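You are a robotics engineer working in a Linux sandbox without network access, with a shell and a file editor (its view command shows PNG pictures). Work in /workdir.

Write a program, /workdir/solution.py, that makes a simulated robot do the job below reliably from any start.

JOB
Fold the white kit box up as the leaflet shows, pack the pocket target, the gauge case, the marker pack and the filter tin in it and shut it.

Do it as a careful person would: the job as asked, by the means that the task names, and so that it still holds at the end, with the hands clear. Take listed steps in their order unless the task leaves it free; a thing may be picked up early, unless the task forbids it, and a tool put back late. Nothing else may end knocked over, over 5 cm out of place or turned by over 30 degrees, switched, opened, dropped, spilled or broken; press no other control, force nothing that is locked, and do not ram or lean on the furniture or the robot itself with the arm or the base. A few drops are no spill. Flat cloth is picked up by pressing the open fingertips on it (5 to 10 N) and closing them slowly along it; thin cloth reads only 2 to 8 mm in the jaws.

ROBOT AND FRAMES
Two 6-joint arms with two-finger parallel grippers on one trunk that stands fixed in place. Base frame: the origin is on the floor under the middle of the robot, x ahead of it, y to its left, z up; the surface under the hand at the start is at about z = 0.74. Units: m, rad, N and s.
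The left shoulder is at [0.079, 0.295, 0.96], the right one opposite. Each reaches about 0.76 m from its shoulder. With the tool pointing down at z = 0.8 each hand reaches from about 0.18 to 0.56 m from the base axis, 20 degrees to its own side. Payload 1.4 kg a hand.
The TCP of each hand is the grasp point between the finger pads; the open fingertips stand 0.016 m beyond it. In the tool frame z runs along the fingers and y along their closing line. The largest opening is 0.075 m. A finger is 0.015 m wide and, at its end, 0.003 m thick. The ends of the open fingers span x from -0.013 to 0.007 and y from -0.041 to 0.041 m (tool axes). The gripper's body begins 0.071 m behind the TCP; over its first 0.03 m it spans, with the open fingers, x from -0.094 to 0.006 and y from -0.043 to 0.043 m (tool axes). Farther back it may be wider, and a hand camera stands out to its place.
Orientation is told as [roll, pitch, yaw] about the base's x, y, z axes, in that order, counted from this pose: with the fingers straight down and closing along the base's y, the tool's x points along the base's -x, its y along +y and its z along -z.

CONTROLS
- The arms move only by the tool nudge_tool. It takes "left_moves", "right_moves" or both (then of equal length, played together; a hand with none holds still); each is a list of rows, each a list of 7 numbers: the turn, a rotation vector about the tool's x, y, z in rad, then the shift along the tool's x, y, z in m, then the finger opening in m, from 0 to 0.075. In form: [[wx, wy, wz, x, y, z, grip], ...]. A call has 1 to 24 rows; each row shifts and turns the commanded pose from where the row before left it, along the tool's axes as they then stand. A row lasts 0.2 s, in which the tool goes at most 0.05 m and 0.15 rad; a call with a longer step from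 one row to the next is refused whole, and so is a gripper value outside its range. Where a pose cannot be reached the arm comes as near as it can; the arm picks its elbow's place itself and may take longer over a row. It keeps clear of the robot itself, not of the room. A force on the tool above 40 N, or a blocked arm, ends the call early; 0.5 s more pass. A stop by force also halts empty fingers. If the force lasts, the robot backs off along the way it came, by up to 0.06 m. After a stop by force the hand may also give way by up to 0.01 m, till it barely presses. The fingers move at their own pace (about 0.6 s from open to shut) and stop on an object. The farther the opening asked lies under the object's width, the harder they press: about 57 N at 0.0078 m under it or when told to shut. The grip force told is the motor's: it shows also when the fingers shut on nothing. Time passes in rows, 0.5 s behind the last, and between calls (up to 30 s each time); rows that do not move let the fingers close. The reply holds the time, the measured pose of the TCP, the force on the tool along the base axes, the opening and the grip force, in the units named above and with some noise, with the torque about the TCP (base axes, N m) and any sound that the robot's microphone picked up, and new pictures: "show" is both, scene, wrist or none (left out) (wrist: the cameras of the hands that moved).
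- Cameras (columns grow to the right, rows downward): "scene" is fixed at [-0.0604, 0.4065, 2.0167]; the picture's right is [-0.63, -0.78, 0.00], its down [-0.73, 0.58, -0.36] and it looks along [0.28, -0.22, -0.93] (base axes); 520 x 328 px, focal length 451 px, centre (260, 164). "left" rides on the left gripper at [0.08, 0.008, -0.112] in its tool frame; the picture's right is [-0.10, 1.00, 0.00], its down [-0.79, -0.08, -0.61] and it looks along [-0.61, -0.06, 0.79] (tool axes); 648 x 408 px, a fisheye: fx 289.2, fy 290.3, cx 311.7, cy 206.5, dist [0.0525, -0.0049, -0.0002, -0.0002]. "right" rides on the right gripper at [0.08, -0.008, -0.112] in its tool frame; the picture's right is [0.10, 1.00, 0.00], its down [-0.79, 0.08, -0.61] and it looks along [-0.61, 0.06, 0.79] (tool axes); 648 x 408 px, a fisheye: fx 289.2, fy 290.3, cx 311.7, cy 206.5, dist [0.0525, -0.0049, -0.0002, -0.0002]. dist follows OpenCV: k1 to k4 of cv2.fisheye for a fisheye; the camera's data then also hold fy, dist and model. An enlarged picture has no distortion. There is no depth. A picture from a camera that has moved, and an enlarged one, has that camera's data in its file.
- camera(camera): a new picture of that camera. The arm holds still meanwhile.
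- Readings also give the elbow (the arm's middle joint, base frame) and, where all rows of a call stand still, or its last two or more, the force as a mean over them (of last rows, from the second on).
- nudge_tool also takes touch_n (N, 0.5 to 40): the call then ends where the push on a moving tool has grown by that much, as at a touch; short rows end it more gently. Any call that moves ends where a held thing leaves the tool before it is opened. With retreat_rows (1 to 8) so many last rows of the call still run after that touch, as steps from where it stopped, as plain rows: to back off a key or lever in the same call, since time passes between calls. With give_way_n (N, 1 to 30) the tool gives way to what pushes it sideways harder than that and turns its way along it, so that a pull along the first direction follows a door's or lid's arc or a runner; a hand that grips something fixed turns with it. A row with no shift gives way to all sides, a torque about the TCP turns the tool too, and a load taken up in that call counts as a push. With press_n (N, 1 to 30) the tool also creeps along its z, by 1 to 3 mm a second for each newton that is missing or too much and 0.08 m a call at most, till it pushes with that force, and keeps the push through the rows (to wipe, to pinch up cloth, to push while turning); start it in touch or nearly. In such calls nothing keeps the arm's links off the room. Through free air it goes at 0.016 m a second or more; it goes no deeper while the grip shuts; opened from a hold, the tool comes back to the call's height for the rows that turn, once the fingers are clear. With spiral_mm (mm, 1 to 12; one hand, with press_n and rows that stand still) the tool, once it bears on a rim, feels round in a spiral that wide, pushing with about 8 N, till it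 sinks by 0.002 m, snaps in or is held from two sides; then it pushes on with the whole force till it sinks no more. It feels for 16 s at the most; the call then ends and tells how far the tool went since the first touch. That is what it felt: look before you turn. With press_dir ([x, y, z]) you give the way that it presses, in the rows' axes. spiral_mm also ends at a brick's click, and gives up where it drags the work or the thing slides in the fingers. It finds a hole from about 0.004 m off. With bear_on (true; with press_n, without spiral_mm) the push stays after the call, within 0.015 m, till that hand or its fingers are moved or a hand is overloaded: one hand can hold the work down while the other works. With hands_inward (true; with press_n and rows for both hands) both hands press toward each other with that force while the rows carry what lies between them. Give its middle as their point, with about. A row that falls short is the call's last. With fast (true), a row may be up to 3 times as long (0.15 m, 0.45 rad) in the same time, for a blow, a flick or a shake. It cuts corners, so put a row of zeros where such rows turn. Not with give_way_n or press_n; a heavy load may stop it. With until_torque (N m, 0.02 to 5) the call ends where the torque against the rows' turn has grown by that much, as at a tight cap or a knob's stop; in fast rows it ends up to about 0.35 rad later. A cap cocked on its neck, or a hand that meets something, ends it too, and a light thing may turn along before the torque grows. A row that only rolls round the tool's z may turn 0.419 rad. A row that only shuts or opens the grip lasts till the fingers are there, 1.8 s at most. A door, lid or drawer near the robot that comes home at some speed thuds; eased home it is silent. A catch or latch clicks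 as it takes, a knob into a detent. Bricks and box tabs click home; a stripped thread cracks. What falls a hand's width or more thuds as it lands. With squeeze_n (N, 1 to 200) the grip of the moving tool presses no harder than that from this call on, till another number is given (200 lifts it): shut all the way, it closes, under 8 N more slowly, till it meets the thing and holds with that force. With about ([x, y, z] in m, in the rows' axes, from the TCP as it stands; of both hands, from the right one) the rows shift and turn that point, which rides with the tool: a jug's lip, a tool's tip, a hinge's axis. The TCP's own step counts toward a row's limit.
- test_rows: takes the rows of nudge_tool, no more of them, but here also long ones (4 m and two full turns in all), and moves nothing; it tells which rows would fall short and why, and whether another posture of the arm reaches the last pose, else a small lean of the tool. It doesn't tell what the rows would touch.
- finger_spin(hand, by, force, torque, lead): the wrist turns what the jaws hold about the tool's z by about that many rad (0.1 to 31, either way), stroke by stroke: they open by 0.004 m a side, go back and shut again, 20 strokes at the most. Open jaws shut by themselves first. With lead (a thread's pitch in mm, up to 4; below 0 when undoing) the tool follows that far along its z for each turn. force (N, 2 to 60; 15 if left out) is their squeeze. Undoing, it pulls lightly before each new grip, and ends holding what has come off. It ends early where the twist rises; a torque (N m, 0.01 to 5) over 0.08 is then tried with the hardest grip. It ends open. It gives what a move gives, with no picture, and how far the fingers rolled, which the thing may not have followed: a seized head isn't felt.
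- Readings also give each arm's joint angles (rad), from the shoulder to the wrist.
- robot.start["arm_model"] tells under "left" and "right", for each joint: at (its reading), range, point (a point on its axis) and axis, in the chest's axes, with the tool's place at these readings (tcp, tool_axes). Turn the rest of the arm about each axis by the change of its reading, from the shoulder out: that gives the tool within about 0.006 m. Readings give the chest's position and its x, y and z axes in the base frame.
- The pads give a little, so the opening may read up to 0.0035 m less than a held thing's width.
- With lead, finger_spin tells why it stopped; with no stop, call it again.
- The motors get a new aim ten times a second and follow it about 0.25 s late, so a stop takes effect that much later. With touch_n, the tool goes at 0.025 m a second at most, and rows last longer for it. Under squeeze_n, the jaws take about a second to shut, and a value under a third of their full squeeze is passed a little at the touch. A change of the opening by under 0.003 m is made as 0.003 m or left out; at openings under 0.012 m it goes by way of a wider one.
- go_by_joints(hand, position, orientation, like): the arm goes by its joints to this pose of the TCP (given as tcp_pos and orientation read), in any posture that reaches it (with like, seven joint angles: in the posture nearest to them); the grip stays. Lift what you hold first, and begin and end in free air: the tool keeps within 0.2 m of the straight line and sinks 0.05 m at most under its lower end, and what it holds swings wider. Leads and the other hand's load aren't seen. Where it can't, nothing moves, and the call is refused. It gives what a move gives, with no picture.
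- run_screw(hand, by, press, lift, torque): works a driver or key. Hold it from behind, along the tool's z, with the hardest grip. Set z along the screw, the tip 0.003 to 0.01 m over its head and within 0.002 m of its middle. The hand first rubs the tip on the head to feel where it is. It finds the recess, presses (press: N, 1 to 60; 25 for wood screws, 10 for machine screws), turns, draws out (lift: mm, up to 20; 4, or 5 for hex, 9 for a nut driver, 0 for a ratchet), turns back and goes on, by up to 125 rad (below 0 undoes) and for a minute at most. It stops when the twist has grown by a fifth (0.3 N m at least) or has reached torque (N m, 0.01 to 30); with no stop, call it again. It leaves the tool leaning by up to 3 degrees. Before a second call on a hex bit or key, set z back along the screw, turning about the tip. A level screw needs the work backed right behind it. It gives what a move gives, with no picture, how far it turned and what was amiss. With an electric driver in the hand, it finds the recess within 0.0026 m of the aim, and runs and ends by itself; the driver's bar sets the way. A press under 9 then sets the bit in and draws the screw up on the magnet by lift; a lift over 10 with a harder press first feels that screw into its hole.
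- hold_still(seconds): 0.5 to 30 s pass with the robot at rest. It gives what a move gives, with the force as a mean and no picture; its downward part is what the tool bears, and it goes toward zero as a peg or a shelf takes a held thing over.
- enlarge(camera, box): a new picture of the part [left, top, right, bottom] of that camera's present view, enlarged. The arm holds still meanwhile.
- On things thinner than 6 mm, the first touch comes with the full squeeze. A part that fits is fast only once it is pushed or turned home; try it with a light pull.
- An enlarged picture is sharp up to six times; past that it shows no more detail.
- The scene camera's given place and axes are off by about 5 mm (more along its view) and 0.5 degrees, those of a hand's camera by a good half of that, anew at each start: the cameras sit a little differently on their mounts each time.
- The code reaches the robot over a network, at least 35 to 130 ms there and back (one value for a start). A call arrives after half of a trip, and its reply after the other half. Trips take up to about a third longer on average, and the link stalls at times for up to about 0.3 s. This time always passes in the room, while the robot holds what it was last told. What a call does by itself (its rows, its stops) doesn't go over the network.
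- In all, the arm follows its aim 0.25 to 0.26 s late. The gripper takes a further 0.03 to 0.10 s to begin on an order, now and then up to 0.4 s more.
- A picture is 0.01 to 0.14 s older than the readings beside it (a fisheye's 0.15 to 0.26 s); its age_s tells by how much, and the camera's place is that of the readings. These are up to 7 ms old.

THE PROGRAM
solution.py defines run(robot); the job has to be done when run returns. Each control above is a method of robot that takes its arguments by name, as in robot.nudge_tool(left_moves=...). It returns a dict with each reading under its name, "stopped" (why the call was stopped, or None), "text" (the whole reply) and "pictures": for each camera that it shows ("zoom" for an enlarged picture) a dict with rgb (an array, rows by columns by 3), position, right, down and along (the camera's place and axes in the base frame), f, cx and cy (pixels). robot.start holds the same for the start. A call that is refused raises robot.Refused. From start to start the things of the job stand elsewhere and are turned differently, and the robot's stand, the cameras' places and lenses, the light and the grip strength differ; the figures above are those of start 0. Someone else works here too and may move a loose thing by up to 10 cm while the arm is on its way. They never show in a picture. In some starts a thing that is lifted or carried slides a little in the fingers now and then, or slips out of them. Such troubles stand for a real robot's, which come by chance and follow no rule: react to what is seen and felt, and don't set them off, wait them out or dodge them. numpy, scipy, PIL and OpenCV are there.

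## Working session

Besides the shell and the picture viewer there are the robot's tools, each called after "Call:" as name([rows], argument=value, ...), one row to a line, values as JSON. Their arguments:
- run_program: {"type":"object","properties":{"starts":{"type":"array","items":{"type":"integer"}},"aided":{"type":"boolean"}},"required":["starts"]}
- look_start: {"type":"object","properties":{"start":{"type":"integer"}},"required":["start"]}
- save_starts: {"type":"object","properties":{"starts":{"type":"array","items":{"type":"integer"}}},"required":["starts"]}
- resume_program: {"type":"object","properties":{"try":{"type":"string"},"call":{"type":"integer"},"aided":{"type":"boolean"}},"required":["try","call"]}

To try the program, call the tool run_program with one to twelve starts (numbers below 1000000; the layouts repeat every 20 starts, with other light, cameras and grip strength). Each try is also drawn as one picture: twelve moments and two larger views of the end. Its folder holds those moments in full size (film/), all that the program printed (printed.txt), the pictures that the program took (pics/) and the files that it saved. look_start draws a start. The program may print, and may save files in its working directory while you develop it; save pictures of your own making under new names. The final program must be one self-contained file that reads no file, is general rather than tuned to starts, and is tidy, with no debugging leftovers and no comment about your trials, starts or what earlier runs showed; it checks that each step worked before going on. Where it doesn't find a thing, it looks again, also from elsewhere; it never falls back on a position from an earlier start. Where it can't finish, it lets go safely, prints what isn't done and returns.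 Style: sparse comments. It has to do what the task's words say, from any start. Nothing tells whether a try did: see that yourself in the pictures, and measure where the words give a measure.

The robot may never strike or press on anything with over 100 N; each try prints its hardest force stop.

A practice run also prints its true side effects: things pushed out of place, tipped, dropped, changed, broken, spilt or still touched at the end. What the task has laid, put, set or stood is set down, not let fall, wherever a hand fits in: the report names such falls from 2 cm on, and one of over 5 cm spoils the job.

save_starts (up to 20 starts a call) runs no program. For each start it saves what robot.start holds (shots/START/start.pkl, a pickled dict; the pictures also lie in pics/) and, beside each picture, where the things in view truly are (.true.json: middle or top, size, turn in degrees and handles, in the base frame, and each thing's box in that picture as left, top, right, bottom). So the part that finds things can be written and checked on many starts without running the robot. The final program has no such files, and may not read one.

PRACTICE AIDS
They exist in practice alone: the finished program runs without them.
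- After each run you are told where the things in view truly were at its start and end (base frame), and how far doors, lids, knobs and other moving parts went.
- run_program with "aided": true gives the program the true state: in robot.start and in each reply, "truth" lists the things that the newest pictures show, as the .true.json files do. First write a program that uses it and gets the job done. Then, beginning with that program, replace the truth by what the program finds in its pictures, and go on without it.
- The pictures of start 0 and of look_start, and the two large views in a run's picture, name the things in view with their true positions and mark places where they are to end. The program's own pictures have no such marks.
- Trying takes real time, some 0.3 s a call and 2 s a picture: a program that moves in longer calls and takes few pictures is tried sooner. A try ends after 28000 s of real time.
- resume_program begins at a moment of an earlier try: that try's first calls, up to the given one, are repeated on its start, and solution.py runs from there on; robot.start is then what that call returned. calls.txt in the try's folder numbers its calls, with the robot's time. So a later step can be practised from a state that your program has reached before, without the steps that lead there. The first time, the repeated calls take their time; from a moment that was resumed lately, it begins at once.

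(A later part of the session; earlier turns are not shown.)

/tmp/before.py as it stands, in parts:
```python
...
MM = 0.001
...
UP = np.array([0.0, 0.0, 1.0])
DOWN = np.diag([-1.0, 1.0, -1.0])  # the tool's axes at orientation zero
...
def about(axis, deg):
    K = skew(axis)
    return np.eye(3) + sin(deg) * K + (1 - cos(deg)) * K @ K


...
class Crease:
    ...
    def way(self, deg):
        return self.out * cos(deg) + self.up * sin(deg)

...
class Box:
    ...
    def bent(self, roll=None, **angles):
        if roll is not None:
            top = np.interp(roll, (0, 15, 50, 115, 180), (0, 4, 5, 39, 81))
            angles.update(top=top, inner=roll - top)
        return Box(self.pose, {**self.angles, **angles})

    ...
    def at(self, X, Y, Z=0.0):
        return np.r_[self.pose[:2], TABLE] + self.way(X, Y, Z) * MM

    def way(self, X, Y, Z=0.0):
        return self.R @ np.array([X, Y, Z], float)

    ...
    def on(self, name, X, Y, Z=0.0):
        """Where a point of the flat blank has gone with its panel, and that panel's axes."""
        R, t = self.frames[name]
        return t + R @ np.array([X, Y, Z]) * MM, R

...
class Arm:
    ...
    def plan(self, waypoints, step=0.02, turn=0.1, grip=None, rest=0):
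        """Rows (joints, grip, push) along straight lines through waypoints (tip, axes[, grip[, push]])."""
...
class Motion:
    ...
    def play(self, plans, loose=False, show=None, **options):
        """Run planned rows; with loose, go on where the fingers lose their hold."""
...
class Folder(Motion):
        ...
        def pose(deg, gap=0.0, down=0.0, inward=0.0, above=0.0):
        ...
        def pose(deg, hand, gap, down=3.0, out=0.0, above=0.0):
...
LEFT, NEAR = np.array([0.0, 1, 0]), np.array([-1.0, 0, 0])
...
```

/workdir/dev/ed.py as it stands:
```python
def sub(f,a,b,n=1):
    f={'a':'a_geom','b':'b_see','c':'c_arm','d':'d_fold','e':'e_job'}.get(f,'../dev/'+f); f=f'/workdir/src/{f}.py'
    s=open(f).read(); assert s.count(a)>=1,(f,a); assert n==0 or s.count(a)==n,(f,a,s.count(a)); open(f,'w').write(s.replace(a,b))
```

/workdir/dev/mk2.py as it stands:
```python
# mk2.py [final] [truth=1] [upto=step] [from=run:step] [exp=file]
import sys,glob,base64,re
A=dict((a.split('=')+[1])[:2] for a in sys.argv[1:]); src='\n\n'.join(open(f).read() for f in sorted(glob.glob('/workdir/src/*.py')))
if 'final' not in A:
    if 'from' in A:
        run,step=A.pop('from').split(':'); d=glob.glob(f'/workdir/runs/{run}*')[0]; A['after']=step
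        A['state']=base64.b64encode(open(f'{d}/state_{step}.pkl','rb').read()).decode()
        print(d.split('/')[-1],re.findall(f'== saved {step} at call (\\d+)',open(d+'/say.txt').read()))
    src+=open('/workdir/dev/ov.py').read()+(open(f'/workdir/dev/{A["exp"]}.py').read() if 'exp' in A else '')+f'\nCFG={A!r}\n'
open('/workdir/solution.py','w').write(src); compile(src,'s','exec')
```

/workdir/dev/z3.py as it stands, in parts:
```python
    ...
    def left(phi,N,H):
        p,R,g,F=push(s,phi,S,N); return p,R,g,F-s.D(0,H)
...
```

```bash
cd /workdir/dev; PYTHONPATH=. python3 - <<'E'
from ed import sub
sub('d',"""            p, R = box.bent(front=front, top=(total - front) / 2, inner=(total - front) / 2).on('inner', X, -139 - r / MM)
""","""            half = (total - front) / 2
            p, R = box.bent(front=front, top=half, inner=half).on('inner', X, -139 - r / MM)
""")
sub('e',"""                ready = all(map(self.left.reaches, (pose(first, 0.006, 26, 6), pose(first, 0.006, 12, 1), pose(first, above=0.07))))
""","""                ready = all(map(self.left.reaches, (pose(first, 0.006, 26, 6), pose(first, 0.006, 12, 1),
                                                    pose(first, above=0.07))))
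""")
sub('e',"""        return poses(*min(((x, y) for x in np.arange(0.345, 0.43, 0.015) for y in np.arange(0.36, 0.5, 0.03)), key=cost))
""","""        return poses(*min(product(np.arange(0.345, 0.43, 0.015), np.arange(0.36, 0.5, 0.03)), key=cost))
""")
sub('e',"""                poses = [(g.foot + UP * 0.0055, g.R @ about(UP, turn) @ about(LEFT, -lean) @ DOWN) for g in (good, place)]
""","""                Q = about(UP, turn) @ about(LEFT, -lean) @ DOWN
                poses = [(at.foot + UP * 0.0055, at.R @ Q) for at in (good, place)]
""")
sub('e',"""        for deg, down, Y, Z, inward, times in ((160, 1.5, -94, 82, 1, 1), (160, 2, -84, 78, 3, 1), (160, 2.5, -76, 75, 4.5, 1),
                                               (160, 2.5, -71, 74, 5, 5), (164, 2.5, -73, 63, 5, 3),
                                               (168, 2.5, -75, 53, 5, 3), (173, 5, -78, 53, 4, 1)):
""","""        for deg, down, Y, Z, inward, times in (
                (160, 1.5, -94, 82, 1, 1), (160, 2, -84, 78, 3, 1), (160, 2.5, -76, 75, 4.5, 1),
                (160, 2.5, -71, 74, 5, 5), (164, 2.5, -73, 63, 5, 3), (168, 2.5, -75, 53, 5, 3), (173, 5, -78, 53, 4, 1)):
""".replace("(168, 2.5, -75, 53, 5, 3), (173, 5, -78, 53, 4, 1)):","(168, 2.5, -75, 53, 5, 3),\n                (173, 5, -78, 53, 4, 1)):"))
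sub('e',"""                self.play({left: left.plan([(p + UP * sink, Q, 0, force - box.way(0, 0.35 * inward))], step=0.004, rest=1),
                           right: right.plan([(box.at(0, Y, Z) + lead, R, 0, box.way(0, inward))], step=0.006, rest=1)})
""","""                on_lid = p + UP * sink, Q, 0, force - box.way(0, 0.35 * inward)
                on_flap = box.at(0, Y, Z) + lead, R, 0, box.way(0, inward)
                self.play({left: left.plan([on_lid], step=0.004, rest=1),
                           right: right.plan([on_flap], step=0.006, rest=1)})
""")
E
python3 mk2.py final; awk 'length>120{print FNR": "$0}' /workdir/solution.py; diff /tmp/before.py /workdir/solution.py | head -150; cat dryall.sh
```

```text
258c258,259
< GROUND = np.stack(np.meshgrid(np.arange(0.1, 0.85, CELL), np.arange(-0.55, 0.8, CELL), [TABLE], indexing='ij'), -1)[:, :, 0]
---
> GROUND = np.stack(np.meshgrid(np.arange(0.1, 0.85, CELL), np.arange(-0.55, 0.8, CELL), [TABLE],
>                               indexing='ij'), -1)[:, :, 0]
345c346,347
<         shown &= brown | (np.where(CUT[k], np.abs(facing), -facing) > 0.15) & ~box.cuts(self.eye, points + outward * 3 * MM, OWNER[k])
---
>         shown &= brown | ((np.where(CUT[k], np.abs(facing), -facing) > 0.15)
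>                           & ~box.cuts(self.eye, points + outward * 3 * MM, OWNER[k]))
373c375,376
<         spread = np.r_[shift, shift, shift / 0.1, np.radians(list(creases.values())), np.tile(np.repeat(wobble, 3), len(views))]
---
>         spread = np.r_[shift, shift, shift / 0.1, np.radians(list(creases.values())),
>                        np.tile(np.repeat(wobble, 3), len(views))]
491c494,495
<         shape = cv2.fillConvexPoly(np.zeros((2 * n + 1,) * 2, 'u1'), cv2.convexHull((cells * 16).astype('i4')), 1, shift=4) > 0
---
>         shape = cv2.fillConvexPoly(np.zeros((2 * n + 1,) * 2, 'u1'), cv2.convexHull((cells * 16).astype('i4')),
>                                    1, shift=4) > 0
504c508,509
<     cover = cv2.blur((view.shows(mask, plane) & (np.linalg.norm(plane - view.eye, axis=-1) < 0.45)).astype('f4'), (9, 9))
---
>     near = np.linalg.norm(plane - view.eye, axis=-1) < 0.45
>     cover = cv2.blur((view.shows(mask, plane) & near).astype('f4'), (9, 9))
512c517,518
<             middle = view.eye + (plane[i] - view.eye) * (view.eye[2] - TABLE - floor - height) / (view.eye[2] - plane[i][2])
---
>             ray = plane[i] - view.eye
>             middle = view.eye + ray * (TABLE + floor + height - view.eye[2]) / ray[2]
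517c523,524
<                 match = cv2.matchTemplate(image.astype('f4'), stencil.astype('f4'), cv2.TM_CCORR) / np.abs(stencil).sum()
---
>                 match = (cv2.matchTemplate(image.astype('f4'), stencil.astype('f4'), cv2.TM_CCORR)
>                          / np.abs(stencil).sum())
929c936,937
<             p = c.edge(deg) - c.way(hand) * (bite - above) + c.out * out - c.way(hand - 90) * min(OPEN, width + max(0, gap)) / 2
---
>             p = (c.edge(deg) - c.way(hand) * (bite - above) + c.out * out
>                  - c.way(hand - 90) * min(OPEN, width + max(0, gap)) / 2)
933,934c941,944
<         held = 90 - most(lambda lean: all(self.fits(pose(first, 88 - lean, 0.02, 5, 0.008, above)) for above in (0, 0.05)),
<                          0, np.clip(55 - first, 0, 25))
---
>         def can_lean(deg):
>             return all(self.fits(pose(first, 88 - deg, 0.02, 5, 0.008, above)) for above in (0, 0.05))
> 
>         held = 90 - most(can_lean, 0, np.clip(55 - first, 0, 25))
1073c1083,1084
<             p, R = box.bent(front=front, top=(total - front) / 2, inner=(total - front) / 2).on('inner', X, -139 - r / MM)
---
>             half = (total - front) / 2
>             p, R = box.bent(front=front, top=half, inner=half).on('inner', X, -139 - r / MM)
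1111,1113c1122,1124
<         stages = ((front + 8, roll + 8, 20, 0.05, 2, 1), (70, roll + 12, 20, 0.05, 3, 3), (86, roll + 22, 20, 0.05, 3, 6),
<                   (88, 90, 15, 0.048, 2, 9), (88, 110, 10, 0.046, 0, 11), (88, 130, 5, 0.045, -3, 11),
<                   (88, 145, 0, 0.04, -5, 9))
---
>         stages = ((front + 8, roll + 8, 20, 0.05, 2, 1), (70, roll + 12, 20, 0.05, 3, 3),
>                   (86, roll + 22, 20, 0.05, 3, 6), (88, 90, 15, 0.048, 2, 9), (88, 110, 10, 0.046, 0, 11),
>                   (88, 130, 5, 0.045, -3, 11), (88, 145, 0, 0.04, -5, 9))
1368c1379,1380
<                 ready = all(map(self.left.reaches, (pose(first, 0.006, 26, 6), pose(first, 0.006, 12, 1), pose(first, above=0.07))))
---
>                 ready = all(map(self.left.reaches, (pose(first, 0.006, 26, 6), pose(first, 0.006, 12, 1),
>                                                     pose(first, above=0.07))))
1505c1517
<         return poses(*min(((x, y) for x in np.arange(0.345, 0.43, 0.015) for y in np.arange(0.36, 0.5, 0.03)), key=cost))
---
>         return poses(*min(product(np.arange(0.345, 0.43, 0.015), np.arange(0.36, 0.5, 0.03)), key=cost))
1622c1634,1635
<                 poses = [(g.foot + UP * 0.0055, g.R @ about(UP, turn) @ about(LEFT, -lean) @ DOWN) for g in (good, place)]
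---
>                 Q = about(UP, turn) @ about(LEFT, -lean) @ DOWN
>                 poses = [(at.foot + UP * 0.0055, at.R @ Q) for at in (good, place)]
1727,1729c1740,1743
<         for deg, down, Y, Z, inward, times in ((160, 1.5, -94, 82, 1, 1), (160, 2, -84, 78, 3, 1), (160, 2.5, -76, 75, 4.5, 1),
<                                                (160, 2.5, -71, 74, 5, 5), (164, 2.5, -73, 63, 5, 3),
<                                                (168, 2.5, -75, 53, 5, 3), (173, 5, -78, 53, 4, 1)):
---
>         for deg, down, Y, Z, inward, times in (
>                 (160, 1.5, -94, 82, 1, 1), (160, 2, -84, 78, 3, 1), (160, 2.5, -76, 75, 4.5, 1),
>                 (160, 2.5, -71, 74, 5, 5), (164, 2.5, -73, 63, 5, 3), (168, 2.5, -75, 53, 5, 3),
>                 (173, 5, -78, 53, 4, 1)):
1732,1733c1746,1749
<                 self.play({left: left.plan([(p + UP * sink, Q, 0, force - box.way(0, 0.35 * inward))], step=0.004, rest=1),
<                            right: right.plan([(box.at(0, Y, Z) + lead, R, 0, box.way(0, inward))], step=0.006, rest=1)})
---
>                 on_lid = p + UP * sink, Q, 0, force - box.way(0, 0.35 * inward)
>                 on_flap = box.at(0, Y, Z) + lead, R, 0, box.way(0, inward)
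>                 self.play({left: left.plan([on_lid], step=0.004, rest=1),
>                            right: right.plan([on_flap], step=0.006, rest=1)})
cd /workdir/dev; (./py dry2.py ${1:-shut} 0 1 2 3 4 5 6 7 8 9 > /tmp/d1.txt 2>&1 & ./py dry2.py ${1:-shut} 10 11 12 13 14 15 16 17 18 19 > /tmp/d2.txt 2>&1; wait); cat /tmp/d1.txt /tmp/d2.txt | uniq | fold -w 220 | head -${N:-30}
```

```bash
cd /workdir/dev; N=30 bash dryall.sh | cut -c1-200; python3 mk2.py final; tail -12 /workdir/solution.py; cp /workdir/solution.py /workdir/dev/final_v1.py
```

```text
0 ok 532 sideL10 sideR10 roll19 wingR13 wingL7 flap25;
1 ok 517 sideL4 sideR7 roll25 wingR7 wingL16 flap25;
2 ok 532 sideR25 sideL4 roll22 wingR7 wingL10 flap25;
3 ok 532 sideR25 sideL7 roll25 wingR13 wingL4 flap25;
4 ok 517 sideR25 sideL10 roll25 wingR10 wingL16 flap25;
5 ok 532 sideR25 sideL10 roll25 wingR13 wingL10 flap25;
6 ok 532 sideR25 sideL7 roll25 wingR10 wingL10 flap25;
7 ok 532 sideL10 sideR7 roll25 wingR10 wingL4 flap25;
8 ok 532 sideL7 sideR7 roll25 wingR7 wingL10 flap25;
9 ok 517 sideL1 sideR7 roll25 wingR10 wingL7 flap25;
10 ok 533 sideR25 sideL10 roll16 wingR10 wingL19 flap25;
11 ok 517 sideL1 sideR7 roll25 wingR10 wingL16 flap25;
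12 ok 518 sideL13 sideR7 roll10 wingR10 wingL25 flap25;
13 ok 517 sideL4 sideR10 roll25 wingR7 wingL16 flap25;
14 ok 517 sideL1 sideR4 roll25 wingR7 wingL4 flap25;
15 ok 532 sideR25 sideL10 roll25 wingR10 wingL16 flap25;
16 ok 532 sideR25 sideL10 roll25 wingR10 wingL10 flap25;
17 ok 533 sideL7 sideR7 roll16 wingR7 wingL16 flap25;
18 ok 531 sideL10 sideR7 roll16 wingR10 wingL16 flap25;
19 ok 533 sideR16 sideL10 roll13 wingR10 wingL4 flap25;

    STEPS = (survey, sides, ears, front_wall, turn_round, lid_creases, back_wall, pack, shut)


def run(robot):
    job = Job(robot)
    try:
        for step in job.STEPS:
            step(job)
    except (Fault, Unfinished) as trouble:
        job.recover(trouble)
        print('Not done:', trouble)
```

Call:
run_program(starts=[200,201,202,203,204,205,206,207,208,209], aided=false)

```text
start 200: the program ran to its end; ended at 1212 s after 493 calls; force stops 0; side effects: none; picture: runs/121_start200/film.png
truly, at the start (base frame, m): white kit box middle [0.345, 0.301, 0.741], turned 175.0 degrees; pocket target middle [0.293, -0.084, 0.752], turned -90.0 degrees; white kit box inside top [0.344, 0.299, 0.743], turned 175.0 degrees; gauge case middle [0.293, -0.16, 0.754], turned -90.0 degrees; marker pack middle [0.397, -0.084, 0.753], turned -90.0 degrees; filter tin middle [0.397, -0.16, 0.753], turned -90.0 degrees; white kit box back wall middle [0.335, 0.19, 0.741], turned to -0.0 degrees (shut 90.0, open 0.0); white kit box right back ear middle [0.22, 0.201, 0.741], turned to 0.0 degrees (shut 90.0, open 0.0); white kit box right side middle [0.229, 0.311, 0.741], turned to 0.0 degrees (shut 90.0, open 0.0); white kit box left back ear middle [0.45, 0.181, 0.741], turned to 0.0 degrees (shut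 90.0, open 0.0); white kit box lid middle [0.326, 0.085, 0.741], turned to 0.0 degrees (shut 90.0, open 0.0); white kit box left side middle [0.46, 0.291, 0.741], turned to 0.0 degrees (shut 90.0, open 0.0); white kit box right lid wing middle [0.221, 0.091, 0.741], turned to 0.0 degrees (shut 90.0, open 0.0); white kit box front wall middle [0.354, 0.411, 0.741], turned to -0.0 degrees (shut 90.0, open 0.0); white kit box left lid wing middle [0.431, 0.073, 0.741], turned to 0.0 degrees (shut 90.0, open 0.0); white kit box right front ear middle [0.239, 0.423, 0.741], turned to -0.0 degrees (shut 90.0, open 0.0)
truly, at the end (base frame, m): white kit box middle [0.373, 0.059, 0.741], turned 3.0 degrees; pocket target middle [0.33, 0.093, 0.751], turned -87.0 degrees; white kit box inside top [0.373, 0.061, 0.743], turned 3.0 degrees; gauge case middle [0.41, 0.099, 0.753], turned -177.0 degrees; marker pack middle [0.329, 0.03, 0.752], turned -87.0 degrees; filter tin middle [0.423, 0.034, 0.752], turned -87.0 degrees; kit goods tray middle [0.345, -0.122, 0.746], turned -90.0 degrees; white kit box wall top middle [0.378, -0.024, 0.79], turned to 81.6 degrees (shut 90.0, open 0.0); white kit box front wall middle [0.378, -0.028, 0.766], turned to 89.5 degrees (shut 90.0, open 0.0); white kit box inner wall middle [0.378, -0.02, 0.767], turned to 97.4 degrees (shut 90.0, open 0.0); white kit box lid flap middle [0.378, -0.016, 0.764], turned to 85.3 degrees (shut 90.0, open 0.0); white kit box left side middle [0.282, 0.054, 0.766], turned to 89.6 degrees (shut 90.0, open 0.0); white kit box left lid wing middle [0.287, 0.059, 0.768], turned to 92.0 degrees (shut 90.0, open 0.0); white kit box lid middle [0.373, 0.066, 0.787], turned to 94.5 degrees (shut 90.0, open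 0.0); white kit box right lid wing middle [0.457, 0.068, 0.768], turned to 98.1 degrees (shut 90.0, open 0.0); white kit box right side middle [0.465, 0.064, 0.766], turned to 89.7 degrees (shut 90.0, open 0.0)
truly, parts that move: white kit box back wall turns from 90 (shut) to 0 (open) degrees: -0 at the start, -0.7 to 90.5 on the way, 90.5 at the end; white kit box right back ear turns from 90 (shut) to 0 (open) degrees: 0 at the start, -23.9 to 155.3 on the way, 89.5 at the end; white kit box right side turns from 90 (shut) to 0 (open) degrees: 0 at the start, 0 to 146.4 on the way, 89.7 at the end; white kit box left back ear turns from 90 (shut) to 0 (open) degrees: 0 at the start, -77 to 154.7 on the way, 89.5 at the end; white kit box lid turns from 90 (shut) to 0 (open) degrees: 0 at the start, -0.6 to 94.7 on the way, 94.5 at the end; white kit box left side turns from 90 (shut) to 0 (open) degrees: 0 at the start, 0 to 162.8 on the way, 89.6 at the end; white kit box right lid wing turns from 90 (shut) to 0 (open) degrees: 0 at the start, 0 to 172 on the way, 98.1 at the end; white kit box front wall turns from 90 (shut) to 0 (open) degrees: -0 at the start, -0.1 to 90.6 on the way, 89.5 at the end

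start 201: the program ran to its end; ended at 1209 s after 489 calls; force stops 0; side effects: none; picture: runs/121_start201/film.png
truly, at the start (base frame, m): white kit box middle [0.402, 0.318, 0.741], turned 177.0 degrees; pocket target middle [0.343, -0.084, 0.752], turned -90.0 degrees; white kit box inside top [0.402, 0.316, 0.743], turned 177.0 degrees; gauge case middle [0.343, -0.16, 0.754], turned -90.0 degrees; marker pack middle [0.447, -0.084, 0.753], turned -90.0 degrees; filter tin middle [0.447, -0.16, 0.753], turned -90.0 degrees; white kit box right back ear middle [0.281, 0.214, 0.741], turned to 0.0 degrees (shut 90.0, open 0.0); white kit box right lid wing middle [0.285, 0.104, 0.741], turned to 0.0 degrees (shut 90.0, open 0.0); white kit box back wall middle [0.396, 0.207, 0.741], turned to -0.0 degrees (shut 90.0, open 0.0); white kit box lid middle [0.391, 0.102, 0.741], turned to 0.0 degrees (shut 90.0, open 0.0); white kit box right side middle [0.287, 0.324, 0.741], turned to 0.0 degrees (shut 90.0, open 0.0); white kit box lid flap middle [0.385, 0.001, 0.741], turned to 0.0 degrees (shut 90.0, open 0.0); white kit box left lid wing middle [0.496, 0.093, 0.741], turned to 0.0 degrees (shut 90.0, open 0.0); white kit box left back ear middle [0.512, 0.202, 0.741], turned to 0.0 degrees (shut 90.0, open 0.0); white kit box left side middle [0.518, 0.312, 0.741], turned to 0.0 degrees (shut 90.0, open 0.0); white kit box right front ear middle [0.293, 0.436, 0.741], turned to -0.0 degrees (shut 90.0, open 0.0)
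truly, at the end (base frame, m): white kit box middle [0.389, 0.068, 0.741], turned -1.0 degrees; pocket target middle [0.348, 0.105, 0.751], turned -91.0 degrees; white kit box inside top [0.389, 0.069, 0.743], turned -1.0 degrees; gauge case middle [0.424, 0.105, 0.753], turned -91.0 degrees; marker pack middle [0.341, 0.043, 0.752], turned -91.0 degrees; filter tin middle [0.436, 0.041, 0.752], turned -91.0 degrees; kit goods tray middle [0.395, -0.122, 0.746], turned -90.0 degrees; white kit box wall top middle [0.388, -0.016, 0.79], turned to 83.1 degrees (shut 90.0, open 0.0); white kit box front wall middle [0.387, -0.019, 0.766], turned to 89.4 degrees (shut 90.0, open 0.0); white kit box inner wall middle [0.388, -0.012, 0.767], turned to 96.0 degrees (shut 90.0, open 0.0); white kit box lid flap middle [0.388, -0.008, 0.763], turned to 85.2 degrees (shut 90.0, open 0.0); white kit box left side middle [0.297, 0.069, 0.766], turned to 89.6 degrees (shut 90.0, open 0.0); white kit box left lid wing middle [0.303, 0.074, 0.768], turned to 94.4 degrees (shut 90.0, open 0.0); white kit box lid middle [0.389, 0.075, 0.786], turned to 94.5 degrees (shut 90.0, open 0.0); white kit box right side middle [0.48, 0.066, 0.766], turned to 90.1 degrees (shut 90.0, open 0.0); white kit box right lid wing middle [0.475, 0.071, 0.768], turned to 94.1 degrees (shut 90.0, open 0.0)
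truly, parts that move: white kit box right back ear turns from 90 (shut) to 0 (open) degrees: 0 at the start, -52 to 155.1 on the way, 89.5 at the end; white kit box right lid wing turns from 90 (shut) to 0 (open) degrees: 0 at the start, 0 to 171.2 on the way, 94.1 at the end; white kit box back wall turns from 90 (shut) to 0 (open) degrees: -0 at the start, -1.3 to 90.5 on the way, 90.5 at the end; white kit box lid turns from 90 (shut) to 0 (open) degrees: 0 at the start, -0.4 to 94.8 on the way, 94.5 at the end; white kit box right side turns from 90 (shut) to 0 (open) degrees: 0 at the start, 0 to 155.8 on the way, 90.1 at the end; white kit box lid flap turns from 90 (shut) to 0 (open) degrees: 0 at the start, -0.1 to 126.3 on the way, 85.2 at the end; white kit box left lid wing turns from 90 (shut) to 0 (open) degrees: 0 at the start, 0 to 167.5 on the way, 94.4 at the end; white kit box left back ear turns from 90 (shut) to 0 (open) degrees: 0 at the start, -73 to 154.8 on the way, 89.5 at the end

start 202: the program ran to its end; ended at 1223 s after 487 calls; force stops 1, the hardest at 40 N; side effects: none; picture: runs/121_start202/film.png
truly, at the start (base frame, m): white kit box middle [0.518, 0.29, 0.741], turned -166.0 degrees; pocket target middle [0.443, -0.134, 0.752], turned -90.0 degrees; white kit box inside top [0.518, 0.288, 0.743], turned -166.0 degrees; gauge case middle [0.443, -0.21, 0.754], turned -90.0 degrees; marker pack middle [0.547, -0.134, 0.753], turned -90.0 degrees; filter tin middle [0.547, -0.21, 0.753], turned -90.0 degrees; white kit box right side middle [0.406, 0.262, 0.741], turned to 0.0 degrees (shut 90.0, open 0.0); white kit box right back ear middle [0.432, 0.155, 0.741], turned to 0.0 degrees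 (shut 90.0, open 0.0); white kit box right front ear middle [0.379, 0.371, 0.741], turned to -0.0 degrees (shut 90.0, open 0.0); white kit box right lid wing middle [0.468, 0.052, 0.741], turned to 0.0 degrees (shut 90.0, open 0.0); white kit box back wall middle [0.544, 0.182, 0.741], turned to -0.0 degrees (shut 90.0, open 0.0); white kit box front wall middle [0.491, 0.397, 0.741], turned to -0.0 degrees (shut 90.0, open 0.0); white kit box lid middle [0.57, 0.08, 0.741], turned to 0.0 degrees (shut 90.0, open 0.0); white kit box wall top middle [0.485, 0.424, 0.741], turned to -0.0 degrees (shut 90.0, open 0.0); white kit box inner wall middle [0.478, 0.45, 0.741], turned to -0.0 degrees (shut 90.0, open 0.0); white kit box left side middle [0.63, 0.318, 0.741], turned to 0.0 degrees (shut 90.0, open 0.0)
truly, at the end (base frame, m): white kit box middle [0.402, 0.065, 0.741], turned -3.0 degrees; pocket target middle [0.362, 0.101, 0.751], turned -93.0 degrees; white kit box inside top [0.402, 0.066, 0.743], turned -3.0 degrees; gauge case middle [0.445, 0.099, 0.753], turned -93.0 degrees; white kit box wall top middle [0.398, -0.019, 0.79], turned to 82.5 degrees (shut 90.0, open 0.0); kit goods tray middle [0.495, -0.172, 0.746], turned -90.0 degrees; white kit box front wall middle [0.398, -0.022, 0.766], turned to 89.4 degrees (shut 90.0, open 0.0); white kit box inner wall middle [0.398, -0.015, 0.767], turned to 96.5 degrees (shut 90.0, open 0.0); white kit box lid flap middle [0.398, -0.01, 0.763], turned to 84.9 degrees (shut 90.0, open 0.0); white kit box left side middle [0.31, 0.069, 0.766], turned to 89.6 degrees (shut 90.0, open 0.0); white kit box left lid wing middle [0.315, 0.073, 0.767], turned to 91.5 degrees (shut 90.0, open 0.0); white kit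 box lid middle [0.402, 0.072, 0.786], turned to 94.8 degrees (shut 90.0, open 0.0); white kit box right lid wing middle [0.487, 0.066, 0.768], turned to 95.5 degrees (shut 90.0, open 0.0); white kit box right side middle [0.493, 0.061, 0.766], turned to 90.0 degrees (shut 90.0, open 0.0); white kit box left back ear middle [0.341, 0.151, 0.766], turned to 89.7 degrees (shut 90.0, open 0.0)
truly, parts that move: white kit box right side turns from 90 (shut) to 0 (open) degrees: 0 at the start, 0 to 140.7 on the way, 90 at the end; white kit box right back ear turns from 90 (shut) to 0 (open) degrees: 0 at the start, -9.9 to 154.7 on the way, 89.5 at the end; white kit box right front ear turns from 90 (shut) to 0 (open) degrees: -0 at the start, -9.7 to 155.3 on the way, 89.6 at the end; white kit box right lid wing turns from 90 (shut) to 0 (open) degrees: 0 at the start, 0 to 172 on the way, 95.5 at the end; white kit box back wall turns from 90 (shut) to 0 (open) degrees: -0 at the start, -1.1 to 90.5 on the way, 87.5 at the end; white kit box front wall turns from 90 (shut) to 0 (open) degrees: -0 at the start, -0.4 to 90.6 on the way, 89.4 at the end; white kit box lid turns from 90 (shut) to 0 (open) degrees: 0 at the start, -0.9 to 94.8 on the way, 94.8 at the end; white kit box wall top turns from 90 (shut) to 0 (open) degrees: -0 at the start, -0.2 to 83.9 on the way, 82.5 at the end

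start 203: the program ran to its end; ended at 1128 s after 449 calls; force stops 0; side effects: none; picture: runs/121_start203/film.png
truly, at the start (base frame, m): white kit box middle [0.465, 0.198, 0.741], turned -179.0 degrees; pocket target middle [0.392, -0.186, 0.752], turned -89.0 degrees; white kit box inside top [0.465, 0.196, 0.743], turned -179.0 degrees; gauge case middle [0.393, -0.262, 0.754], turned -89.0 degrees; marker pack middle [0.496, -0.185, 0.753], turned -89.0 degrees; filter tin middle [0.497, -0.261, 0.753], turned -89.0 degrees; white kit box right back ear middle [0.351, 0.086, 0.741], turned to 0.0 degrees (shut 90.0, open 0.0); white kit box right side middle [0.349, 0.196, 0.741], turned to 0.0 degrees (shut 90.0, open 0.0); white kit box right lid wing middle [0.362, -0.023, 0.741], turned to 0.0 degrees (shut 90.0, open 0.0); white kit box back wall middle [0.466, 0.087, 0.741], turned to -0.0 degrees (shut 90.0, open 0.0); white kit box lid middle [0.468, -0.018, 0.741], turned to 0.0 degrees (shut 90.0, open 0.0); white kit box right front ear middle [0.348, 0.309, 0.741], turned to -0.0 degrees (shut 90.0, open 0.0); kit goods tray middle [0.445, -0.223, 0.746], turned -89.0 degrees; white kit box front wall middle [0.463, 0.309, 0.741], turned to -0.0 degrees (shut 90.0, open 0.0); white kit box lid flap middle [0.469, -0.119, 0.741], turned to 0.0 degrees (shut 90.0, open 0.0); white kit box left back ear middle [0.582, 0.089, 0.741], turned to 0.0 degrees (shut 90.0, open 0.0)
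truly, at the end (base frame, m): white kit box middle [0.4, 0.069, 0.741], turned -2.0 degrees; white kit box inside top [0.4, 0.07, 0.743], turned -2.0 degrees; kit goods tray middle [0.445, -0.223, 0.746], turned -89.0 degrees; white kit box wall top middle [0.397, -0.015, 0.79], turned to 81.4 degrees (shut 90.0, open 0.0); white kit box front wall middle [0.397, -0.018, 0.766], turned to 89.5 degrees (shut 90.0, open 0.0); white kit box inner wall middle [0.398, -0.011, 0.767], turned to 97.7 degrees (shut 90.0, open 0.0); white kit box lid flap middle [0.398, -0.006, 0.763], turned to 85.0 degrees (shut 90.0, open 0.0); white kit box left side middle [0.308, 0.071, 0.766], turned to 89.6 degrees (shut 90.0, open 0.0); white kit box left lid wing middle [0.312, 0.076, 0.767], turned to 88.8 degrees (shut 90.0, open 0.0); white kit box lid middle [0.4, 0.076, 0.786], turned to 94.8 degrees (shut 90.0, open 0.0); white kit box right side middle [0.491, 0.066, 0.766], turned to 90.4 degrees (shut 90.0, open 0.0); white kit box right lid wing middle [0.485, 0.071, 0.768], turned to 95.0 degrees (shut 90.0, open 0.0); white kit box left back ear middle [0.337, 0.154, 0.766], turned to 89.7 degrees (shut 90.0, open 0.0)
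truly, parts that move: white kit box right back ear turns from 90 (shut) to 0 (open) degrees: 0 at the start, -78.8 to 155.6 on the way, 89.6 at the end; white kit box right side turns from 90 (shut) to 0 (open) degrees: 0 at the start, 0 to 162.9 on the way, 90.4 at the end; white kit box right lid wing turns from 90 (shut) to 0 (open) degrees: 0 at the start, 0 to 172 on the way, 95 at the end; white kit box back wall turns from 90 (shut) to 0 (open) degrees: -0 at the start, -0.9 to 90.5 on the way, 90.5 at the end; white kit box lid turns from 90 (shut) to 0 (open) degrees: 0 at the start, -0.5 to 94.8 on the way, 94.8 at the end; white kit box right front ear turns from 90 (shut) to 0 (open) degrees: -0 at the start, -78.5 to 155.3 on the way, 89.6 at the end; white kit box front wall turns from 90 (shut) to 0 (open) degrees: -0 at the start, -0.1 to 90.6 on the way, 89.5 at the end; white kit box lid flap turns from 90 (shut) to 0 (open) degrees: 0 at the start, -0.1 to 128.2 on the way, 85 at the end

start 204: the program ran to its end; ended at 1239 s after 501 calls; force stops 2, the hardest at 40 N; side effects: none; picture: runs/121_start204/film.png
truly, at the start (base frame, m): white kit box middle [0.483, 0.223, 0.741], turned 173.0 degrees; pocket target middle [0.393, -0.184, 0.752], turned -90.0 degrees; white kit box inside top [0.483, 0.221, 0.743], turned 173.0 degrees; gauge case middle [0.393, -0.26, 0.754], turned -90.0 degrees; marker pack middle [0.497, -0.184, 0.753], turned -90.0 degrees; filter tin middle [0.497, -0.26, 0.753], turned -90.0 degrees; white kit box right back ear middle [0.355, 0.128, 0.741], turned to 0.0 degrees (shut 90.0, open 0.0); white kit box right lid wing middle [0.351, 0.018, 0.741], turned to 0.0 degrees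 (shut 90.0, open 0.0); white kit box back wall middle [0.469, 0.113, 0.741], turned to -0.0 degrees (shut 90.0, open 0.0); white kit box right side middle [0.368, 0.237, 0.741], turned to 0.0 degrees (shut 90.0, open 0.0); white kit box lid middle [0.456, 0.008, 0.741], turned to 0.0 degrees (shut 90.0, open 0.0); white kit box lid flap middle [0.443, -0.092, 0.741], turned to 0.0 degrees (shut 90.0, open 0.0); white kit box left lid wing middle [0.56, -0.008, 0.741], turned to 0.0 degrees (shut 90.0, open 0.0); white kit box right front ear middle [0.382, 0.349, 0.741], turned to -0.0 degrees (shut 90.0, open 0.0); white kit box left back ear middle [0.584, 0.099, 0.741], turned to 0.0 degrees (shut 90.0, open 0.0); white kit box front wall middle [0.497, 0.333, 0.741], turned to -0.0 degrees (shut 90.0, open 0.0)
truly, at the end (base frame, m): white kit box middle [0.38, 0.064, 0.741], turned -1.0 degrees; pocket target middle [0.34, 0.099, 0.751], turned -92.0 degrees; white kit box inside top [0.38, 0.066, 0.743], turned -1.0 degrees; kit goods tray middle [0.445, -0.222, 0.746], turned -90.0 degrees; white kit box wall top middle [0.378, -0.019, 0.79], turned to 83.8 degrees (shut 90.0, open 0.0); white kit box front wall middle [0.378, -0.023, 0.766], turned to 89.4 degrees (shut 90.0, open 0.0); white kit box inner wall middle [0.378, -0.015, 0.767], turned to 95.3 degrees (shut 90.0, open 0.0); white kit box lid flap middle [0.378, -0.011, 0.763], turned to 84.9 degrees (shut 90.0, open 0.0); white kit box left side middle [0.288, 0.067, 0.766], turned to 89.6 degrees (shut 90.0, open 0.0); white kit box left lid wing middle [0.293, 0.071, 0.767], turned to 91.2 degrees (shut 90.0, open 0.0); white kit box lid middle [0.38, 0.071, 0.786], turned to 94.8 degrees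 (shut 90.0, open 0.0); white kit box right side middle [0.471, 0.062, 0.766], turned to 90.1 degrees (shut 90.0, open 0.0); white kit box right lid wing middle [0.466, 0.067, 0.768], turned to 94.6 degrees (shut 90.0, open 0.0); white kit box left back ear middle [0.317, 0.149, 0.766], turned to 89.6 degrees (shut 90.0, open 0.0)
truly, parts that move: white kit box right back ear turns from 90 (shut) to 0 (open) degrees: 0 at the start, -56.7 to 155.2 on the way, 89.5 at the end; white kit box right lid wing turns from 90 (shut) to 0 (open) degrees: 0 at the start, 0 to 169.8 on the way, 94.6 at the end; white kit box back wall turns from 90 (shut) to 0 (open) degrees: -0 at the start, -0.7 to 90.5 on the way, 90.5 at the end; white kit box right side turns from 90 (shut) to 0 (open) degrees: 0 at the start, 0 to 157.3 on the way, 90.1 at the end; white kit box lid turns from 90 (shut) to 0 (open) degrees: 0 at the start, -0.4 to 94.8 on the way, 94.8 at the end; white kit box lid flap turns from 90 (shut) to 0 (open) degrees: 0 at the start, -0.1 to 128 on the way, 84.9 at the end; white kit box left lid wing turns from 90 (shut) to 0 (open) degrees: 0 at the start, 0 to 166.2 on the way, 91.2 at the end; white kit box right front ear turns from 90 (shut) to 0 (open) degrees: -0 at the start, -56.4 to 155.2 on the way, 89.6 at the end

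start 205: the program ran to its end; ended at 1272 s after 520 calls; force stops 1, the hardest at 40 N; side effects: none; picture: runs/121_start205/film.png
truly, at the start (base frame, m): white kit box middle [0.514, 0.272, 0.741], turned 165.0 degrees; pocket target middle [0.393, -0.134, 0.752], turned -90.0 degrees; white kit box inside top [0.513, 0.27, 0.743], turned 165.0 degrees; gauge case middle [0.393, -0.21, 0.754], turned -90.0 degrees; marker pack middle [0.497, -0.134, 0.753], turned -90.0 degrees; filter tin middle [0.497, -0.21, 0.753], turned -90.0 degrees; white kit box right lid wing middle [0.354, 0.088, 0.741], turned to 0.0 degrees (shut 90.0, open 0.0); white kit box right back ear middle [0.373, 0.196, 0.741], turned to 0.0 degrees (shut 90.0, open 0.0); white kit box lid middle [0.457, 0.063, 0.741], turned to 0.0 degrees (shut 90.0, open 0.0); white kit box back wall middle [0.484, 0.165, 0.741], turned to -0.0 degrees (shut 90.0, open 0.0); white kit box lid flap middle [0.43, -0.034, 0.741], turned to 0.0 degrees (shut 90.0, open 0.0); white kit box right side middle [0.402, 0.302, 0.741], turned to 0.0 degrees (shut 90.0, open 0.0); white kit box left lid wing middle [0.558, 0.033, 0.741], turned to 0.0 degrees (shut 90.0, open 0.0); white kit box left back ear middle [0.596, 0.136, 0.741], turned to 0.0 degrees (shut 90.0, open 0.0); kit goods tray middle [0.445, -0.172, 0.746], turned -90.0 degrees; white kit box right front ear middle [0.431, 0.411, 0.741], turned to -0.0 degrees (shut 90.0, open 0.0)
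truly, at the end (base frame, m): white kit box middle [0.388, 0.065, 0.741], turned 3.0 degrees; pocket target middle [0.346, 0.1, 0.751], turned -88.0 degrees; white kit box inside top [0.388, 0.066, 0.743], turned 3.0 degrees; kit goods tray middle [0.445, -0.172, 0.746], turned -90.0 degrees; white kit box left front ear middle [0.33, -0.022, 0.766], turned to 89.6 degrees (shut 90.0, open 0.0); white kit box wall top middle [0.392, -0.019, 0.79], turned to 81.8 degrees (shut 90.0, open 0.0); white kit box front wall middle [0.392, -0.022, 0.766], turned to 89.5 degrees (shut 90.0, open 0.0); white kit box inner wall middle [0.392, -0.015, 0.767], turned to 97.3 degrees (shut 90.0, open 0.0); white kit box lid flap middle [0.392, -0.011, 0.763], turned to 85.0 degrees (shut 90.0, open 0.0); white kit box left side middle [0.296, 0.06, 0.766], turned to 89.6 degrees (shut 90.0, open 0.0); white kit box left lid wing middle [0.302, 0.065, 0.767], turned to 92.5 degrees (shut 90.0, open 0.0); white kit box lid middle [0.388, 0.072, 0.786], turned to 94.8 degrees (shut 90.0, open 0.0); white kit box right side middle [0.479, 0.069, 0.766], turned to 89.9 degrees (shut 90.0, open 0.0); white kit box right lid wing middle [0.474, 0.073, 0.767], turned to 90.9 degrees (shut 90.0, open 0.0); white kit box left back ear middle [0.32, 0.145, 0.766], turned to 89.7 degrees (shut 90.0, open 0.0); white kit box back wall middle [0.384, 0.152, 0.766], turned to 87.5 degrees (shut 90.0, open 0.0)
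truly, parts that move: white kit box right lid wing turns from 90 (shut) to 0 (open) degrees: 0 at the start, 0 to 164.6 on the way, 90.9 at the end; white kit box right back ear turns from 90 (shut) to 0 (open) degrees: 0 at the start, -47.8 to 155.6 on the way, 89.5 at the end; white kit box lid turns from 90 (shut) to 0 (open) degrees: 0 at the start, -0.8 to 94.8 on the way, 94.8 at the end; white kit box back wall turns from 90 (shut) to 0 (open) degrees: -0 at the start, -0.9 to 88.9 on the way, 87.5 at the end; white kit box lid flap turns from 90 (shut) to 0 (open) degrees: 0 at the start, -0.1 to 128.5 on the way, 85 at the end; white kit box right side turns from 90 (shut) to 0 (open) degrees: 0 at the start, 0 to 154.5 on the way, 89.9 at the end; white kit box left lid wing turns from 90 (shut) to 0 (open) degrees: 0 at the start, 0 to 167.6 on the way, 92.5 at the end; white kit box left back ear turns from 90 (shut) to 0 (open) degrees: 0 at the start, -76.1 to 154.5 on the way, 89.7 at the end

start 206: the program ran to its end; ended at 1171 s after 471 calls; force stops 0; side effects: none; picture: runs/121_start206/film.png
truly, at the start (base frame, m): white kit box middle [0.522, 0.226, 0.741], turned 141.0 degrees; pocket target middle [0.443, -0.184, 0.752], turned -90.0 degrees; white kit box inside top [0.521, 0.225, 0.743], turned 141.0 degrees; gauge case middle [0.443, -0.26, 0.754], turned -90.0 degrees; marker pack middle [0.547, -0.184, 0.753], turned -90.0 degrees; filter tin middle [0.547, -0.26, 0.753], turned -90.0 degrees; white kit box right back ear middle [0.363, 0.214, 0.741], turned to 0.0 degrees (shut 90.0, open 0.0); white kit box right lid wing middle [0.301, 0.123, 0.741], turned to 0.0 degrees (shut 90.0, open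 0.0); white kit box back wall middle [0.452, 0.141, 0.741], turned to -0.0 degrees (shut 90.0, open 0.0); white kit box lid middle [0.385, 0.059, 0.741], turned to -0.0 degrees (shut 90.0, open 0.0); white kit box right side middle [0.432, 0.3, 0.741], turned to 0.0 degrees (shut 90.0, open 0.0); white kit box lid flap middle [0.321, -0.019, 0.741], turned to 0.0 degrees (shut 90.0, open 0.0); white kit box left lid wing middle [0.465, -0.01, 0.741], turned to 0.0 degrees (shut 90.0, open 0.0); white kit box left back ear middle [0.542, 0.068, 0.741], turned to 0.0 degrees (shut 90.0, open 0.0); white kit box left side middle [0.612, 0.153, 0.741], turned to 0.0 degrees (shut 90.0, open 0.0); white kit box right front ear middle [0.503, 0.387, 0.741], turned to -0.0 degrees (shut 90.0, open 0.0)
truly, at the end (base frame, m): white kit box middle [0.407, 0.065, 0.741], turned 0.0 degrees; pocket target middle [0.362, 0.1, 0.751], turned -90.0 degrees; white kit box inside top [0.407, 0.066, 0.743], turned 0.0 degrees; kit goods tray middle [0.495, -0.222, 0.746], turned -90.0 degrees; white kit box wall top middle [0.407, -0.019, 0.79], turned to 81.4 degrees (shut 90.0, open 0.0); white kit box front wall middle [0.407, -0.022, 0.766], turned to 89.5 degrees (shut 90.0, open 0.0); white kit box inner wall middle [0.407, -0.015, 0.767], turned to 97.7 degrees (shut 90.0, open 0.0); white kit box lid flap middle [0.407, -0.01, 0.763], turned to 84.9 degrees (shut 90.0, open 0.0); white kit box left side middle [0.315, 0.064, 0.766], turned to 89.6 degrees (shut 90.0, open 0.0); white kit box left lid wing middle [0.32, 0.069, 0.767], turned to 90.9 degrees (shut 90.0, open 0.0); white kit box lid middle [0.407, 0.072, 0.786], turned to 94.8 degrees (shut 90.0, open 0.0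); white kit box right lid wing middle [0.492, 0.07, 0.768], turned to 94.7 degrees (shut 90.0, open 0.0); white kit box right side middle [0.498, 0.065, 0.766], turned to 89.6 degrees (shut 90.0, open 0.0); white kit box left back ear middle [0.342, 0.148, 0.766], turned to 89.6 degrees (shut 90.0, open 0.0)
truly, parts that move: white kit box right back ear turns from 90 (shut) to 0 (open) degrees: 0 at the start, -25.2 to 155.4 on the way, 89.5 at the end; white kit box right lid wing turns from 90 (shut) to 0 (open) degrees: 0 at the start, 0 to 171.4 on the way, 94.7 at the end; white kit box back wall turns from 90 (shut) to 0 (open) degrees: -0 at the start, -1.4 to 90.5 on the way, 87.5 at the end; white kit box lid turns from 90 (shut) to 0 (open) degrees: -0 at the start, -0.6 to 94.8 on the way, 94.8 at the end; white kit box right side turns from 90 (shut) to 0 (open) degrees: 0 at the start, 0 to 146.9 on the way, 89.6 at the end; white kit box lid flap turns from 90 (shut) to 0 (open) degrees: 0 at the start, -0.1 to 127.2 on the way, 84.9 at the end; white kit box left lid wing turns from 90 (shut) to 0 (open) degrees: 0 at the start, 0 to 166.2 on the way, 90.9 at the end; white kit box left back ear turns from 90 (shut) to 0 (open) degrees: 0 at the start, -77.1 to 155.2 on the way, 89.6 at the end

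start 207: the program ran to its end; ended at 1103 s after 440 calls; force stops 0; side effects: none; picture: runs/121_start207/film.png
truly, at the start (base frame, m): white kit box middle [0.4, 0.323, 0.741], turned 157.0 degrees; pocket target middle [0.343, -0.084, 0.752], turned -90.0 degrees; white kit box inside top [0.4, 0.321, 0.743], turned 157.0 degrees; gauge case middle [0.343, -0.16, 0.754], turned -90.0 degrees; marker pack middle [0.447, -0.084, 0.753], turned -90.0 degrees; filter tin middle [0.447, -0.16, 0.753], turned -90.0 degrees; white kit box back wall middle [0.357, 0.221, 0.741], turned to -0.0 degrees (shut 90.0, open 0.0); white kit box right back ear middle [0.251, 0.267, 0.741], turned to 0.0 degrees (shut 90.0, open 0.0); white kit box lid middle [0.315, 0.124, 0.741], turned to 0.0 degrees (shut 90.0, open 0.0); white kit box right lid wing middle [0.217, 0.163, 0.741], turned to 0.0 degrees (shut 90.0, open 0.0); white kit box left back ear middle [0.463, 0.176, 0.741], turned to 0.0 degrees (shut 90.0, open 0.0); white kit box right side middle [0.294, 0.368, 0.741], turned to 0.0 degrees (shut 90.0, open 0.0); white kit box left lid wing middle [0.411, 0.08, 0.741], turned to 0.0 degrees (shut 90.0, open 0.0); white kit box left side middle [0.507, 0.277, 0.741], turned to 0.0 degrees (shut 90.0, open 0.0); white kit box lid flap middle [0.275, 0.031, 0.741], turned to 0.0 degrees (shut 90.0, open 0.0); white kit box front wall middle [0.444, 0.425, 0.741], turned to -0.0 degrees (shut 90.0, open 0.0)
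truly, at the end (base frame, m): white kit box middle [0.401, 0.062, 0.741], turned -1.0 degrees; pocket target middle [0.359, 0.096, 0.751], turned -91.0 degrees; white kit box inside top [0.401, 0.063, 0.743], turned -1.0 degrees; gauge case middle [0.442, 0.096, 0.753], turned -90.0 degrees; marker pack middle [0.353, 0.033, 0.752], turned -91.0 degrees; filter tin middle [0.45, 0.03, 0.752], turned -90.0 degrees; kit goods tray middle [0.395, -0.122, 0.746], turned -90.0 degrees; white kit box wall top middle [0.4, -0.022, 0.79], turned to 82.4 degrees (shut 90.0, open 0.0); white kit box front wall middle [0.4, -0.025, 0.766], turned to 89.5 degrees (shut 90.0, open 0.0); white kit box inner wall middle [0.4, -0.018, 0.767], turned to 96.6 degrees (shut 90.0, open 0.0); white kit box lid flap middle [0.4, -0.013, 0.763], turned to 85.0 degrees (shut 90.0, open 0.0); white kit box left side middle [0.309, 0.063, 0.766], turned to 89.6 degrees (shut 90.0, open 0.0); white kit box left lid wing middle [0.315, 0.067, 0.768], turned to 93.6 degrees (shut 90.0, open 0.0); white kit box lid middle [0.401, 0.069, 0.786], turned to 94.7 degrees (shut 90.0, open 0.0); white kit box right lid wing middle [0.486, 0.066, 0.768], turned to 95.4 degrees (shut 90.0, open 0.0); white kit box right side middle [0.493, 0.061, 0.766], turned to 90.0 degrees (shut 90.0, open 0.0)
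truly, parts that move: white kit box back wall turns from 90 (shut) to 0 (open) degrees: -0 at the start, -1.3 to 88.6 on the way, 38.9 at the end; white kit box right back ear turns from 90 (shut) to 0 (open) degrees: 0 at the start, -44.9 to 155.2 on the way, 89.5 at the end; white kit box lid turns from 90 (shut) to 0 (open) degrees: 0 at the start, -0.5 to 94.8 on the way, 94.7 at the end; white kit box right lid wing turns from 90 (shut) to 0 (open) degrees: 0 at the start, 0 to 172 on the way, 95.4 at the end; white kit box left back ear turns from 90 (shut) to 0 (open) degrees: 0 at the start, -29.1 to 153.4 on the way, 89.5 at the end; white kit box right side turns from 90 (shut) to 0 (open) degrees: 0 at the start, 0 to 153.7 on the way, 90 at the end; white kit box left lid wing turns from 90 (shut) to 0 (open) degrees: 0 at the start, 0 to 167.7 on the way, 93.6 at the end; white kit box left side turns from 90 (shut) to 0 (open) degrees: 0 at the start, 0 to 148.5 on the way, 89.6 at the end

start 208: the program ran to its end; ended at 1345 s after 544 calls; force stops 1, the hardest at 40 N; side effects: none; picture: runs/121_start208/film.png
truly, at the start (base frame, m): white kit box middle [0.4, 0.28, 0.741], turned -165.0 degrees; pocket target middle [0.343, -0.134, 0.752], turned -90.0 degrees; white kit box inside top [0.4, 0.278, 0.743], turned -165.0 degrees; gauge case middle [0.343, -0.21, 0.754], turned -90.0 degrees; marker pack middle [0.447, -0.134, 0.753], turned -90.0 degrees; filter tin middle [0.447, -0.21, 0.753], turned -90.0 degrees; white kit box right side middle [0.288, 0.25, 0.741], turned to 0.0 degrees (shut 90.0, open 0.0); white kit box back wall middle [0.428, 0.173, 0.741], turned to -0.0 degrees (shut 90.0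, open 0.0); white kit box right back ear middle [0.316, 0.144, 0.741], turned to 0.0 degrees (shut 90.0, open 0.0); white kit box front wall middle [0.371, 0.387, 0.741], turned to -0.0 degrees (shut 90.0, open 0.0); white kit box left side middle [0.512, 0.309, 0.741], turned to 0.0 degrees (shut 90.0, open 0.0); white kit box right front ear middle [0.259, 0.359, 0.741], turned to -0.0 degrees (shut 90.0, open 0.0); white kit box left back ear middle [0.54, 0.203, 0.741], turned to 0.0 degrees (shut 90.0, open 0.0); white kit box lid middle [0.455, 0.071, 0.741], turned to 0.0 degrees (shut 90.0, open 0.0); white kit box right lid wing middle [0.354, 0.041, 0.741], turned to 0.0 degrees (shut 90.0, open 0.0); white kit box wall top middle [0.364, 0.413, 0.741], turned to -0.0 degrees (shut 90.0, open 0.0)
truly, at the end (base frame, m): white kit box middle [0.388, 0.079, 0.741], turned 0.0 degrees; pocket target middle [0.345, 0.114, 0.751], turned -90.0 degrees; white kit box inside top [0.388, 0.081, 0.743], turned 0.0 degrees; gauge case middle [0.428, 0.119, 0.753], turned -90.0 degrees; marker pack middle [0.341, 0.054, 0.752], turned -90.0 degrees; kit goods tray middle [0.395, -0.172, 0.746], turned -90.0 degrees; white kit box wall top middle [0.389, -0.005, 0.79], turned to 86.2 degrees (shut 90.0, open 0.0); white kit box front wall middle [0.389, -0.008, 0.766], turned to 89.4 degrees (shut 90.0, open 0.0); white kit box inner wall middle [0.389, -0.001, 0.766], turned to 92.9 degrees (shut 90.0, open 0.0); white kit box lid flap middle [0.389, 0.004, 0.766], turned to 86.0 degrees (shut 90.0, open 0.0); white kit box left side middle [0.297, 0.078, 0.766], turned to 90.1 degrees (shut 90.0, open 0.0); white kit box left lid wing middle [0.303, 0.083, 0.769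], turned to 95.4 degrees (shut 90.0, open 0.0); white kit box lid middle [0.388, 0.086, 0.788], turned to 93.7 degrees (shut 90.0, open 0.0); white kit box right lid wing middle [0.473, 0.084, 0.769], turned to 98.3 degrees (shut 90.0, open 0.0); white kit box right side middle [0.48, 0.079, 0.766], turned to 89.9 degrees (shut 90.0, open 0.0); white kit box left back ear middle [0.323, 0.162, 0.765], turned to 90.0 degrees (shut 90.0, open 0.0)
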